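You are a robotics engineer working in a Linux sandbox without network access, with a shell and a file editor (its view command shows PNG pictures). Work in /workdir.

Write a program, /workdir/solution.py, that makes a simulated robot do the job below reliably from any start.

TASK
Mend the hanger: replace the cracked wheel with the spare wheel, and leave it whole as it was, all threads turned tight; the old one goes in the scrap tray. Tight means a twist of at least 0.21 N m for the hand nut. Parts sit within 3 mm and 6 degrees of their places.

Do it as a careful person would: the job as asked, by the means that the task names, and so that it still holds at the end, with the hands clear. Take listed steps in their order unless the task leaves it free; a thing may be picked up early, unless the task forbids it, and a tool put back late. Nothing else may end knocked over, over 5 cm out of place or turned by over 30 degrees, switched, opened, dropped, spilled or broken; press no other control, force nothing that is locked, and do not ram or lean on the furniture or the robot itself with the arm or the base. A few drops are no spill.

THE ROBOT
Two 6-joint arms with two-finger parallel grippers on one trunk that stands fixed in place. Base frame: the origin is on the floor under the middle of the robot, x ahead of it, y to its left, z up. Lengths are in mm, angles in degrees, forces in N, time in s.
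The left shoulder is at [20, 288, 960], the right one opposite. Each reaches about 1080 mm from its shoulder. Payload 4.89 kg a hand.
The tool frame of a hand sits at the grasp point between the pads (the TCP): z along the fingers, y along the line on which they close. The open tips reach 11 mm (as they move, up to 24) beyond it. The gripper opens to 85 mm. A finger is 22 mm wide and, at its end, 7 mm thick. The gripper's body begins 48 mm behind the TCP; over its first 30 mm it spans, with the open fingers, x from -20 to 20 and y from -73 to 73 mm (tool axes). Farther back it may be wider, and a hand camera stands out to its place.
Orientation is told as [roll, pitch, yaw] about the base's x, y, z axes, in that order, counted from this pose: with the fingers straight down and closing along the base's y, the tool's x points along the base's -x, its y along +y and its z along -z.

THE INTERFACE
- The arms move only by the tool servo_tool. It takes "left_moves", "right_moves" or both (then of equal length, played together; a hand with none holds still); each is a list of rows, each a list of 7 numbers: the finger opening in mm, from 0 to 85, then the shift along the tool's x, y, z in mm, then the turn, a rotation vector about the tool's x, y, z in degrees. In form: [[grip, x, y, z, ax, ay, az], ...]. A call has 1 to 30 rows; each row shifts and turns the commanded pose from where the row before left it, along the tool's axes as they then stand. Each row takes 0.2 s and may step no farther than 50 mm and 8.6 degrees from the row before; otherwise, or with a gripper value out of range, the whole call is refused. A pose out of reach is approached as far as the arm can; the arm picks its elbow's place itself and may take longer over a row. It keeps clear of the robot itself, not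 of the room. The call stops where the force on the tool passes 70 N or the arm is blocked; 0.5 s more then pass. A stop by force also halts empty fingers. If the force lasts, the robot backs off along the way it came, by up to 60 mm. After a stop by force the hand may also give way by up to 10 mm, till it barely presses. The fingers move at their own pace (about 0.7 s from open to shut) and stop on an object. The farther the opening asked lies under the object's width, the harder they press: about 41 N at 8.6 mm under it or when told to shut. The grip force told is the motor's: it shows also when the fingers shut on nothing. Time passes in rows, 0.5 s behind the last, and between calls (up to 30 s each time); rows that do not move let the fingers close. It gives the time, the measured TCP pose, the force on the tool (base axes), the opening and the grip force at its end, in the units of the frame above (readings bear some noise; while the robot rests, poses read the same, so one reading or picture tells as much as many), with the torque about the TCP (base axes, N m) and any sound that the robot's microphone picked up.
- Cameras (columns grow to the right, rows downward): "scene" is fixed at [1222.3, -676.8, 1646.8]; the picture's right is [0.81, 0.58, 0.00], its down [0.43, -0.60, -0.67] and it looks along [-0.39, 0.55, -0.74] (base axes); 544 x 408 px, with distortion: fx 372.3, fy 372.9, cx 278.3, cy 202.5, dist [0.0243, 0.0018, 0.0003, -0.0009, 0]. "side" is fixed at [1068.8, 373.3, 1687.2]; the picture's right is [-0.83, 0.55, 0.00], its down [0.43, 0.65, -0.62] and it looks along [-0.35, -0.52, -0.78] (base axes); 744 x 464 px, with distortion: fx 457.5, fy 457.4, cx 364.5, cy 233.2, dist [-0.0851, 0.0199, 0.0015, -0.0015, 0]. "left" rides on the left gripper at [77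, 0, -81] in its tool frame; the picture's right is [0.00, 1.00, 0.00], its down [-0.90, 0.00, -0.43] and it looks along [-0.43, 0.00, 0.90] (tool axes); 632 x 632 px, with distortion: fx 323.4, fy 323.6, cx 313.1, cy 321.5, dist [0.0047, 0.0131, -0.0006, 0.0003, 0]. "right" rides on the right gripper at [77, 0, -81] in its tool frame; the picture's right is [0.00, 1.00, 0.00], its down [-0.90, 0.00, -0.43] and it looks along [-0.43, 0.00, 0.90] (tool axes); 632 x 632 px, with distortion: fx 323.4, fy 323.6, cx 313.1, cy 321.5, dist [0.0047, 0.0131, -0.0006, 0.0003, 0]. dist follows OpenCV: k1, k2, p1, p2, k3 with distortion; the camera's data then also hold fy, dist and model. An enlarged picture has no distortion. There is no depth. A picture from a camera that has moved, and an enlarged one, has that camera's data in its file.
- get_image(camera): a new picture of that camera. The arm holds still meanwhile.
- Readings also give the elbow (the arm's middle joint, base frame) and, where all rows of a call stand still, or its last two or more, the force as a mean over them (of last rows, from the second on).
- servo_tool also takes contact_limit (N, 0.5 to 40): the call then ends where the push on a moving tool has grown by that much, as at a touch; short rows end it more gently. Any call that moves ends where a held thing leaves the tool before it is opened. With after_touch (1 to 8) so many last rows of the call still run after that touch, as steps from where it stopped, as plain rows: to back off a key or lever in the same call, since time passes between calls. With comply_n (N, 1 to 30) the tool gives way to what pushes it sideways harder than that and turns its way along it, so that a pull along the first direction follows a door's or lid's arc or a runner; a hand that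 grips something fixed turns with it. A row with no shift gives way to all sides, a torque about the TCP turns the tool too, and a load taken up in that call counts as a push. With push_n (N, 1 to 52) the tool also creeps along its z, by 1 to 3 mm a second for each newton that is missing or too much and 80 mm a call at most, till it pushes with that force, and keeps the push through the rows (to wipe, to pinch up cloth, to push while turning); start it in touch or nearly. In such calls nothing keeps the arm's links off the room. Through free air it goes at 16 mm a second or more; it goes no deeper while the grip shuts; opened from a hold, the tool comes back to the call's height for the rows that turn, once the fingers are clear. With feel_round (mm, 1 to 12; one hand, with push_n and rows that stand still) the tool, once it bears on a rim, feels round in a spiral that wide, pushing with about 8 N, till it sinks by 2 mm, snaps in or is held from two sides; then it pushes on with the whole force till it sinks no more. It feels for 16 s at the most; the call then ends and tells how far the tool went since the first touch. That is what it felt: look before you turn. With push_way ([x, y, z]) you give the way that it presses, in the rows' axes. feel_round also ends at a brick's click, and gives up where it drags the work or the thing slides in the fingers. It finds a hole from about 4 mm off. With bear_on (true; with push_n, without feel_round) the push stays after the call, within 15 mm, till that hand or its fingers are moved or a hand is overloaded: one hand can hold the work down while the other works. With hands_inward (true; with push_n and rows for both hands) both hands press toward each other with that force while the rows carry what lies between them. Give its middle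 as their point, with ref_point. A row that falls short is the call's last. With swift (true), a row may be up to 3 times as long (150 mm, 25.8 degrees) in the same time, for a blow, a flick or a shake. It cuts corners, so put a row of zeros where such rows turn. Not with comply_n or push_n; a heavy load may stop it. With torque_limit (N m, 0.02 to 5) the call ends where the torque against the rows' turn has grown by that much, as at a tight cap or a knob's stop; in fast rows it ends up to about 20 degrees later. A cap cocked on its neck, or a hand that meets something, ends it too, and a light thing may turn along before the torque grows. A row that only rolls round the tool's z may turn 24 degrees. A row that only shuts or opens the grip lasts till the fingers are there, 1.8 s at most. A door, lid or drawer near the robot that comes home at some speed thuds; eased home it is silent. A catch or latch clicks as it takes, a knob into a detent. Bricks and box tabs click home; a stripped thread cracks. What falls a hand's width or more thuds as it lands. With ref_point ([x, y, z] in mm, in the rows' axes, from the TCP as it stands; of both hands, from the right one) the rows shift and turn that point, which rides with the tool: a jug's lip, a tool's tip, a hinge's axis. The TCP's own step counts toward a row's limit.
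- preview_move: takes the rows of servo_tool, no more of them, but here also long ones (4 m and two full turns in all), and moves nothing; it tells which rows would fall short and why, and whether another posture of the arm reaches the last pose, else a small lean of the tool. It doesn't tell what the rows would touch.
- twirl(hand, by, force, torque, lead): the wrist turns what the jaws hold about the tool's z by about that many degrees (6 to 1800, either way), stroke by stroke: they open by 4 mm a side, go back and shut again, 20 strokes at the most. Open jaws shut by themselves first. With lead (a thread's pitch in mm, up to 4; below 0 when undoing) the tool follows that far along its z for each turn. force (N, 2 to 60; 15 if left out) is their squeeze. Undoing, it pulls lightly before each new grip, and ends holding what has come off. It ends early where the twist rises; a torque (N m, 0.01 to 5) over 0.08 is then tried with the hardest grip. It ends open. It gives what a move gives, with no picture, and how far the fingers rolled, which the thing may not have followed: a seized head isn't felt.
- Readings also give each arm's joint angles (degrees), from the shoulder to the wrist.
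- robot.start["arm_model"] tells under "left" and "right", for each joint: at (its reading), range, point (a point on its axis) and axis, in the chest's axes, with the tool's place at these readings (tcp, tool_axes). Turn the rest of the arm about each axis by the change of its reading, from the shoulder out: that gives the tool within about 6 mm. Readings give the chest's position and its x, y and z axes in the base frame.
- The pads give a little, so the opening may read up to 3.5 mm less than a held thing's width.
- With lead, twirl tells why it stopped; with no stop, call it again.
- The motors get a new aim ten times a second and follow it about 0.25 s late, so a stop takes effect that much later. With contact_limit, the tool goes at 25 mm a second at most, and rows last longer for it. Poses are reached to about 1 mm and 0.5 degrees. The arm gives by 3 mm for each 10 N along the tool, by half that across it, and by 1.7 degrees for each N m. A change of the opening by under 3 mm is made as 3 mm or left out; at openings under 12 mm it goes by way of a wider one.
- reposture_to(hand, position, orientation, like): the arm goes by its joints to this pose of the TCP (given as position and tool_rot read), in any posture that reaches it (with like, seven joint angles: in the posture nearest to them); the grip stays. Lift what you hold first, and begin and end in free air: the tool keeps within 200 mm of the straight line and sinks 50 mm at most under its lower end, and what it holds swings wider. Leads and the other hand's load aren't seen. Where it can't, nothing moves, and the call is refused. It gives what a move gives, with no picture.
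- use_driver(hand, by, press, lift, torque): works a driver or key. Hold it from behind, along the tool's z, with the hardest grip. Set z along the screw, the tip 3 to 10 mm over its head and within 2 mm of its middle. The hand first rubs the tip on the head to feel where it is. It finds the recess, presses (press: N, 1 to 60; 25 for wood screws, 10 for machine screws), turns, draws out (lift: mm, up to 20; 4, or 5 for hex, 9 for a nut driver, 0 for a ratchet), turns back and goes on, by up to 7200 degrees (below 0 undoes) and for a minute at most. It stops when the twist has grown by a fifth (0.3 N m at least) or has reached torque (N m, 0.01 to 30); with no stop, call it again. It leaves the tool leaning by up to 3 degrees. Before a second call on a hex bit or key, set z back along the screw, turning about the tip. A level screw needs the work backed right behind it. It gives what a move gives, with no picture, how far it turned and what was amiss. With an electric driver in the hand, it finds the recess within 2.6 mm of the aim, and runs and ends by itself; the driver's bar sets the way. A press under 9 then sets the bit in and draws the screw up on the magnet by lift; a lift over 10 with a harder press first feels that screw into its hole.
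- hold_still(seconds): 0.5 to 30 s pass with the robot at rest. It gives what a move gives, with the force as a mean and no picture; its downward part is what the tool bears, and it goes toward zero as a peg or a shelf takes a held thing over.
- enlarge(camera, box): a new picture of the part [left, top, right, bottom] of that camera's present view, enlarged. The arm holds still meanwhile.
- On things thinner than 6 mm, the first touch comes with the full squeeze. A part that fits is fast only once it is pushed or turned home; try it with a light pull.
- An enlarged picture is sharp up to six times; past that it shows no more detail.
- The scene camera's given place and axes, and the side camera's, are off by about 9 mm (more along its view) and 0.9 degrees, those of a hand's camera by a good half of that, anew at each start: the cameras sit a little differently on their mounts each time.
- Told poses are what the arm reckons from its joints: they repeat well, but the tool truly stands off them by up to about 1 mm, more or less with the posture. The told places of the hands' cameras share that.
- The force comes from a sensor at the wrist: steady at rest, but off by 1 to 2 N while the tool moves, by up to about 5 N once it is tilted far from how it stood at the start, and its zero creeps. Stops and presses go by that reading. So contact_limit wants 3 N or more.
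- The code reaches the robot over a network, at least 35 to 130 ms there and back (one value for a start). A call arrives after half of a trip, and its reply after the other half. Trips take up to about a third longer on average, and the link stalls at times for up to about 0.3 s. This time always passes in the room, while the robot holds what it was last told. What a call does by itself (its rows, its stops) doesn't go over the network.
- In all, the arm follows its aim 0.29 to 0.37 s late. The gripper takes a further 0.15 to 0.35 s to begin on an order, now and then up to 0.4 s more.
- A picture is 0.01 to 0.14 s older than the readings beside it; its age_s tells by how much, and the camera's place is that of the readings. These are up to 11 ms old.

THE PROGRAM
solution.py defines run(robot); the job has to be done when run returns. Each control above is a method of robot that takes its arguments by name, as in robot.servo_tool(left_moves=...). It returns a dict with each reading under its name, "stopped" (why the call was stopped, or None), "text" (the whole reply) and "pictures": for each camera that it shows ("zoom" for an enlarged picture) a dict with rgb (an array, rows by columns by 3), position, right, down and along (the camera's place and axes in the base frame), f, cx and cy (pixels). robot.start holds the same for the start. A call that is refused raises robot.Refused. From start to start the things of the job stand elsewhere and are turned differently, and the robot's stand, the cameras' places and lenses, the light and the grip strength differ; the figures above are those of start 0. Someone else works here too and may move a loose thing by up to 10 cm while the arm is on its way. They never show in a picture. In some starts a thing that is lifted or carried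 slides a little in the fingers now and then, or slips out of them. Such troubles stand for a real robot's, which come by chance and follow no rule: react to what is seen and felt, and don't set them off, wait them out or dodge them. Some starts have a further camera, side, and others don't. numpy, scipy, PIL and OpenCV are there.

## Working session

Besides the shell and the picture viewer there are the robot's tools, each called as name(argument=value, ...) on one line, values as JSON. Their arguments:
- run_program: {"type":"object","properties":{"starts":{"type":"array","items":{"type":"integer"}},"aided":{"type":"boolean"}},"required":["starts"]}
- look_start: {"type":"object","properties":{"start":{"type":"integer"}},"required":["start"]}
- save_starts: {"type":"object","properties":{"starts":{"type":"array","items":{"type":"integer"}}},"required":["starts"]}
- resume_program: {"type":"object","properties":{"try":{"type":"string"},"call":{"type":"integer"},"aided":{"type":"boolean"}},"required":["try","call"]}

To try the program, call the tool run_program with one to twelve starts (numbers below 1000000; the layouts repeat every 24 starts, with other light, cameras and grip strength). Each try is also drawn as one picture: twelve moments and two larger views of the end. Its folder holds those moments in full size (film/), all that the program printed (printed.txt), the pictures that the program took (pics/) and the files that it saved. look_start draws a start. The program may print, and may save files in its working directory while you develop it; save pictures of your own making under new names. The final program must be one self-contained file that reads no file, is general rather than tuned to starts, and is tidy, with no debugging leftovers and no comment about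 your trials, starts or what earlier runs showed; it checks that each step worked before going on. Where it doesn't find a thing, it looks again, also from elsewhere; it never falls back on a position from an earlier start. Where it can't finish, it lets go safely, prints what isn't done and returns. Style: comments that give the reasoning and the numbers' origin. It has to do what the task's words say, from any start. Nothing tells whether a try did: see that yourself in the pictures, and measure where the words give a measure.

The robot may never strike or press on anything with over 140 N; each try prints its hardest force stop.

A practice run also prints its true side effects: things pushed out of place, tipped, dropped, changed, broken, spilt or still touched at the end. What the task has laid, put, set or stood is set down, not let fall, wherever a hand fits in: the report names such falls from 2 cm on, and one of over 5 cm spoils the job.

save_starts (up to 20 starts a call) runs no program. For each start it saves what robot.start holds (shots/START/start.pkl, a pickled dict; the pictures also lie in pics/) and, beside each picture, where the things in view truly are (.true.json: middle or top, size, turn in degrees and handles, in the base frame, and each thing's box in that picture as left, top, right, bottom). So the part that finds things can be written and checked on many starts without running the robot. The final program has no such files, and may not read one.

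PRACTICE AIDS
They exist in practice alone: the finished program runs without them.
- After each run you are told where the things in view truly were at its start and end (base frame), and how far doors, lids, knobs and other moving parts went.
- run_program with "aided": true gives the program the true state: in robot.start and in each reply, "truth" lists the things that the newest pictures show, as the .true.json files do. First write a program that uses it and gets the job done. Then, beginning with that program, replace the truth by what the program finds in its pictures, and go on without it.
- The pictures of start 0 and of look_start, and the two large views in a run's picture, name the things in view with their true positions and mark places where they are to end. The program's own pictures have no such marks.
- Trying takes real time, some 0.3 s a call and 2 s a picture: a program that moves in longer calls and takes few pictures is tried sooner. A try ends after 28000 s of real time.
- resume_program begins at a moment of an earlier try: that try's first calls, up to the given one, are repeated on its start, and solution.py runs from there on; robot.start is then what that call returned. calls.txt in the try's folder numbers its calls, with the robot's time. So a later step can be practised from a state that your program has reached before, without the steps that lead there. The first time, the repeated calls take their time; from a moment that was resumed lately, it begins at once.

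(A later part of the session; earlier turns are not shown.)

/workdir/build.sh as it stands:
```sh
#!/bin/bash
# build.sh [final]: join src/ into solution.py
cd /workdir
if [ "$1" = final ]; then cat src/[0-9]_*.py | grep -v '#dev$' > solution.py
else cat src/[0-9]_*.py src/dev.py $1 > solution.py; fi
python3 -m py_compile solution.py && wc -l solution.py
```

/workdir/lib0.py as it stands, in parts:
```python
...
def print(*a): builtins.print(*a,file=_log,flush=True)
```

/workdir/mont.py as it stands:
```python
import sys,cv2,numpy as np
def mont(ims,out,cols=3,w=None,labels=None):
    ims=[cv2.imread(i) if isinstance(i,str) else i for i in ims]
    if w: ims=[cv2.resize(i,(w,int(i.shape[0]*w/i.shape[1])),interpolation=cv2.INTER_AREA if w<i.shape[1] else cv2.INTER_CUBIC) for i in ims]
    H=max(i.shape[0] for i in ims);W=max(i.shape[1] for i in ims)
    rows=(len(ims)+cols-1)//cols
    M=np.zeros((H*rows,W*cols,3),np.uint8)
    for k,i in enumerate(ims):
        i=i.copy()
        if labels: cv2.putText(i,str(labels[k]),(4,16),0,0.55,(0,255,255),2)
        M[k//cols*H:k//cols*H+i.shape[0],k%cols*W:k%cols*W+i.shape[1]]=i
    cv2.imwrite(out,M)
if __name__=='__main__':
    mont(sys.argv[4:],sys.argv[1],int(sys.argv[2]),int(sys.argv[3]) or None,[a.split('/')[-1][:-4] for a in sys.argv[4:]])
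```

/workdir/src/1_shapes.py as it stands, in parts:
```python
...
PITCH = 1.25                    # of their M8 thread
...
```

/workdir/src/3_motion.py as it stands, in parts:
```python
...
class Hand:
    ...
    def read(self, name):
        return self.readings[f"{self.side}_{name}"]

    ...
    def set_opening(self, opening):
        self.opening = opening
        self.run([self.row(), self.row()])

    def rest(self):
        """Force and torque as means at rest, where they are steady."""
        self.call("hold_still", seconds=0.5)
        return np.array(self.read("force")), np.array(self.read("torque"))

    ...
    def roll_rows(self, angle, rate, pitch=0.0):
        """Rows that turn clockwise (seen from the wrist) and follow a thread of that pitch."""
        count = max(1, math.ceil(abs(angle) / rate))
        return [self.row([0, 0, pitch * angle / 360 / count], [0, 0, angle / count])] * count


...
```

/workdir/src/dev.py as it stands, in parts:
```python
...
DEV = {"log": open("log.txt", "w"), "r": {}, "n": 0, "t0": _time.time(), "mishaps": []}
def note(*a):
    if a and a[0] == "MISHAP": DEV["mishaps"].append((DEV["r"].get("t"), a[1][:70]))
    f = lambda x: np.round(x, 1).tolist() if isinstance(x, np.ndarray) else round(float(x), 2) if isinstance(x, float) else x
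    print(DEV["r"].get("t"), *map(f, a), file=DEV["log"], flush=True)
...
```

```bash
cd /workdir; cat > exp_t.py <<'EOF'

def run(robot):
    r = dict(robot.start); DEV["r"] = r
    h, l = Hand(robot, "right", r), Hand(robot, "left", r)
    h.opening = 20
    y0 = h.yaw
    note("start", y0, h.read("torque"), h.read("width"), h.read("gripper_force"))
    def step(a, rate=3, **k):
        s = h.run(h.roll_rows(a, rate, PITCH), **k)
        t1 = h.read("torque")[2]
        t2 = h.rest()[1][2]
        note("step", round(y0 - h.yaw, 1), s, t1, t2, h.read("position"), h.read("force"), l.read("force"), l.read("position"), h.read("width"))
    step(12)
    for k in range(12): step(4, 2)
    h.set_opening(38); note("zero", h.rest()[1][2])
    h.set_opening(20); note("gripped", h.rest()[1][2])
    for k in range(6): step(-2, 2)
    for k in range(8): step(-5, 2)
    h.set_opening(38); note("zero", h.rest()[1][2])
    h.set_opening(20); note("gripped", h.rest()[1][2])
    step(60, 2, torque_limit=0.3)
    step(3, 2)
    h.set_opening(38); note("zero", h.rest()[1][2])
    h.set_opening(20); note("gripped", h.rest()[1][2])
    for k in range(6): step(-2, 2)
EOF
./build.sh exp_t.py
```

```text
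1735 solution.py
```

resume_program(try="015_start48", call=420)

```text
start 48: the program ran to its end; ended at 932 s after 82 calls; force stops 0; side effects: hanger frame is still touched; hanger nut a is still touched; picture: runs/016_start48/film.png
truly, at the start (base frame, mm): hanger frame middle [796.0, -103.0, 892.0], turned -91.0 degrees; spare wheel middle [799.0, 37.0, 869.0], turned 69.0 degrees; wheel middle [829.0, -148.0, 877.0], turned -91.0 degrees; bronze bush middle [829.0, -148.0, 881.0], turned -91.0 degrees; black collar middle [829.0, -148.0, 899.0], turned -91.0 degrees; side plate middle [830.0, -103.0, 907.0], turned -91.0 degrees; hand nut middle [831.0, -58.0, 920.0], turned -91.0 degrees; hand nut middle [829.0, -148.0, 920.0], turned -91.0 degrees; cracked wheel middle [831.0, -58.0, 877.0], turned -91.0 degrees; scrap tray top [796.0, 186.0, 864.0], turned -87.0 degrees; scrap tray middle [796.0, 186.0, 874.0], turned -87.0 degrees; door hanger leaflet middle [807.0, -447.0, 993.0], turned -91.0 degrees
truly, at the end (base frame, mm): hanger frame middle [806.0, -98.0, 892.0], turned -97.0 degrees; spare wheel middle [845.0, -57.0, 877.0], turned 40.0 degrees; bronze bush middle [845.0, -57.0, 881.0], turned -97.0 degrees; black collar middle [845.0, -58.0, 899.0], turned -97.0 degrees; wheel middle [833.0, -147.0, 877.0], turned -98.0 degrees; bronze bush middle [833.0, -146.0, 881.0], turned -98.0 degrees; black collar middle [833.0, -147.0, 899.0], turned -98.0 degrees; side plate middle [840.0, -103.0, 907.0], turned -98.0 degrees; hand nut middle [845.0, -57.0, 920.0], turned 169.0 degrees; hand nut middle [834.0, -147.0, 920.0], turned -90.0 degrees; cracked wheel middle [794.0, 186.0, 873.0], turned -147.0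 degrees; scrap tray top [796.0, 186.0, 864.0], turned -87.0 degrees; kitchen scale tare button middle [979.0, -5.0, 879.0], slid to -0.0 (shut 0.0, open 2.0); middle started screw middle [995.0, -240.0, 917.0], slid to 0.0 (shut 0.0, open 22.0); kitchen scale middle [1065.0, 50.0, 869.0], turned -90.0 degrees; left workbench drawer middle [979.0, -37.0, 720.0], slid to 0.0 (shut 0.0, open 515.0)
truly, parts that move: left started screw slides from 0 (shut) to 22 (open) mm: 0 at the start, 0 to 0 on the way, 0 at the end; kitchen scale tare button slides from 0 (shut) to 2 (open) mm: -0 at the start, -0 to -0 on the way, -0 at the end; right started screw slides from 0 (shut) to 22 (open) mm: 0 at the start, 0 to 0 on the way, 0 at the end; left workbench drawer slides from 0 (shut) to 515 (open) mm: 0 at the start, 0 to 0 on the way, 0 at the end; middle started screw slides from 0 (shut) to 22 (open) mm: 0 at the start, 0 to 0 on the way, 0 at the end
```

```bash
cd /workdir; grep -v -e '  stop' -e '  text' runs/016_start48/log.txt | cut -c1-190
```

```text
836.0 start 9.1 [0.1, -0.21, 0.01] 30.0 35.7
838.6 step 12.2 False 0.06 0.03 [845.5, -57.6, 939.7] [-2.9, -0.1, 1.1] [-0.6, 0.9, 19.6] [764.9, -91.5, 891.0] 30.0
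840.8 step 16.3 False 0.13 0.08 [845.6, -57.6, 939.7] [-2.1, 1.5, 0.4] [-2.1, 1.0, 19.5] [764.9, -91.5, 891.0] 30.0
842.9 step 20.2 False 0.15 -0.02 [845.5, -57.6, 939.6] [0.5, -1.6, 1.9] [-1.1, 0.7, 19.5] [764.9, -91.5, 891.0] 30.0
845.0 step 24.2 False 0.19 0.13 [845.5, -57.6, 939.6] [1.8, 0.2, 0.7] [-2.1, 0.9, 19.7] [764.9, -91.6, 891.0] 30.0
847.2 step 28.1 False 0.28 0.14 [845.5, -57.6, 939.6] [-2.6, -0.1, 1.8] [-0.7, 0.5, 19.0] [764.9, -91.6, 891.0] 30.0
849.3 step 31.8 False 0.32 0.22 [845.4, -57.6, 939.6] [2.6, -0.6, 0.3] [-1.4, 1.3, 19.6] [764.9, -91.6, 891.0] 30.0
851.4 step 35.9 False 0.24 0.15 [845.4, -57.6, 939.5] [0.5, -0.3, 2.1] [-1.1, 1.4, 19.9] [764.9, -91.6, 891.0] 30.0
853.5 step 40.2 False 0.22 0.15 [845.7, -57.8, 939.4] [2.3, -0.1, 0.9] [-1.7, 1.5, 20.0] [764.9, -91.6, 891.0] 30.0
855.7 step 44.1 False 0.14 0.1 [845.2, -57.5, 939.4] [-1.4, 0.5, 1.6] [-0.9, 1.1, 19.5] [764.9, -91.6, 891.0] 29.7
858.6 step 48.1 False 0.16 0.16 [845.7, -57.9, 939.4] [-0.3, -3.1, 2.5] [-1.7, 1.7, 20.2] [764.9, -91.7, 891.0] 29.7
860.7 step 51.8 False 0.34 0.17 [845.4, -57.7, 939.3] [0.2, 1.6, 0.9] [-1.0, 1.3, 19.1] [764.9, -91.7, 891.0] 29.7
862.8 step 55.9 False 0.41 0.22 [845.6, -57.9, 939.3] [-2.2, -0.9, 0.8] [-0.1, 0.7, 18.8] [764.9, -91.7, 891.0] 29.7
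864.9 step 59.7 False 0.5 0.31 [845.5, -57.7, 939.3] [0.6, -2.9, 0.5] [-0.9, 1.2, 19.5] [764.9, -91.7, 891.0] 29.7
867.8 zero 0.0
870.5 gripped 0.05
872.5 step 58.4 False -0.17 -0.1 [845.3, -57.7, 938.7] [-4.8, -3.0, 0.2] [-0.5, 1.0, 19.2] [765.0, -91.6, 891.0] 29.7
874.5 step 56.5 False -0.27 -0.16 [845.5, -57.8, 938.7] [-4.3, -1.2, -0.2] [-0.6, 1.2, 19.3] [765.0, -91.6, 891.0] 29.7
876.4 step 54.6 False -0.28 -0.16 [845.3, -57.5, 938.7] [-2.4, -4.2, 0.2] [-1.4, 1.6, 19.5] [765.0, -91.6, 891.0] 29.7
878.3 step 52.8 False -0.3 -0.2 [845.3, -57.5, 938.7] [-4.0, -1.3, 0.1] [-0.7, 1.3, 19.3] [765.0, -91.6, 891.0] 29.1
880.2 step 50.5 False -0.36 -0.17 [845.5, -57.6, 938.8] [-2.6, -0.8, 0.4] [-0.3, 1.3, 19.3] [765.0, -91.6, 891.0] 29.7
882.1 step 48.7 False -0.32 -0.17 [845.5, -57.6, 938.8] [-3.6, -0.3, -0.1] [-1.5, 1.9, 19.8] [765.0, -91.6, 891.0] 29.7
884.4 step 43.4 False -0.3 -0.17 [845.5, -57.6, 938.8] [-4.9, -0.2, -0.2] [-0.6, 1.3, 19.2] [765.0, -91.6, 891.0] 29.7
886.9 step 38.6 False -0.18 -0.03 [845.3, -57.5, 938.8] [2.4, 0.8, -0.1] [-1.1, 1.5, 19.8] [765.1, -91.6, 891.0] 29.7
889.2 step 33.4 False -0.16 -0.14 [845.5, -57.5, 938.8] [-4.4, -1.4, 0.2] [-0.2, 1.7, 19.1] [765.1, -91.5, 891.0] 29.7
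891.5 step 28.6 False -0.05 -0.04 [845.6, -57.5, 938.8] [-2.5, 2.0, -0.6] [-1.9, 1.8, 20.1] [765.1, -91.5, 891.0] 29.7
893.8 step 23.4 False -0.07 -0.01 [845.5, -57.4, 938.8] [2.1, 0.6, -0.1] [-2.0, 1.9, 20.2] [765.1, -91.5, 891.0] 29.7
896.1 step 18.4 False -0.05 0.01 [845.5, -57.4, 938.8] [1.4, 0.1, 0.0] [-2.0, 1.8, 20.0] [765.1, -91.5, 891.0] 29.7
898.5 step 13.5 False -0.05 -0.04 [845.5, -57.4, 938.8] [-2.5, 0.5, 0.0] [-0.8, 1.6, 19.5] [765.1, -91.5, 891.0] 29.7
900.8 step 8.3 False -0.03 -0.03 [845.5, -57.3, 938.9] [-3.2, 0.5, -0.1] [-1.1, 1.3, 19.5] [765.0, -91.6, 891.0] 29.7
903.3 zero -0.01
906.0 gripped -0.01
913.0 step 40.9 True -0.14 -0.11 [845.4, -57.6, 938.6] [0.8, -0.9, -0.2] [-0.4, 1.2, 19.3] [765.0, -91.6, 891.0] 29.1
915.2 step 43.3 False 0.25 0.18 [845.2, -57.5, 938.6] [3.4, 0.1, -0.3] [-1.1, 1.1, 19.6] [765.0, -91.6, 891.0] 29.7
917.7 zero 0.0
920.3 gripped 0.0
922.2 step 42.0 False -0.2 -0.08 [845.7, -57.7, 938.2] [1.8, -0.9, -0.2] [-1.6, 1.7, 20.1] [765.0, -91.6, 891.0] 29.7
924.1 step 40.0 False -0.2 -0.08 [845.6, -57.7, 938.2] [2.9, 0.3, 0.1] [-1.4, 1.3, 19.6] [765.0, -91.6, 891.0] 29.7
926.0 step 38.1 False -0.19 -0.05 [845.6, -57.6, 938.2] [2.8, 0.7, -0.1] [-1.3, 1.6, 19.5] [765.1, -91.6, 891.0] 29.7
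927.9 step 35.9 False -0.16 -0.08 [845.7, -57.6, 938.2] [2.7, 0.9, 0.4] [-1.7, 1.8, 19.9] [765.1, -91.6, 891.0] 29.7
929.8 step 33.9 False -0.11 -0.02 [845.6, -57.6, 938.2] [3.7, -0.4, -0.6] [-0.6, 1.6, 19.1] [765.1, -91.6, 891.0] 29.7
931.9 step 32.0 False -0.04 -0.08 [845.6, -57.5, 938.2] [0.9, -2.2, -0.1] [-0.7, 1.0, 19.3] [765.1, -91.6, 891.0] 29.7
```

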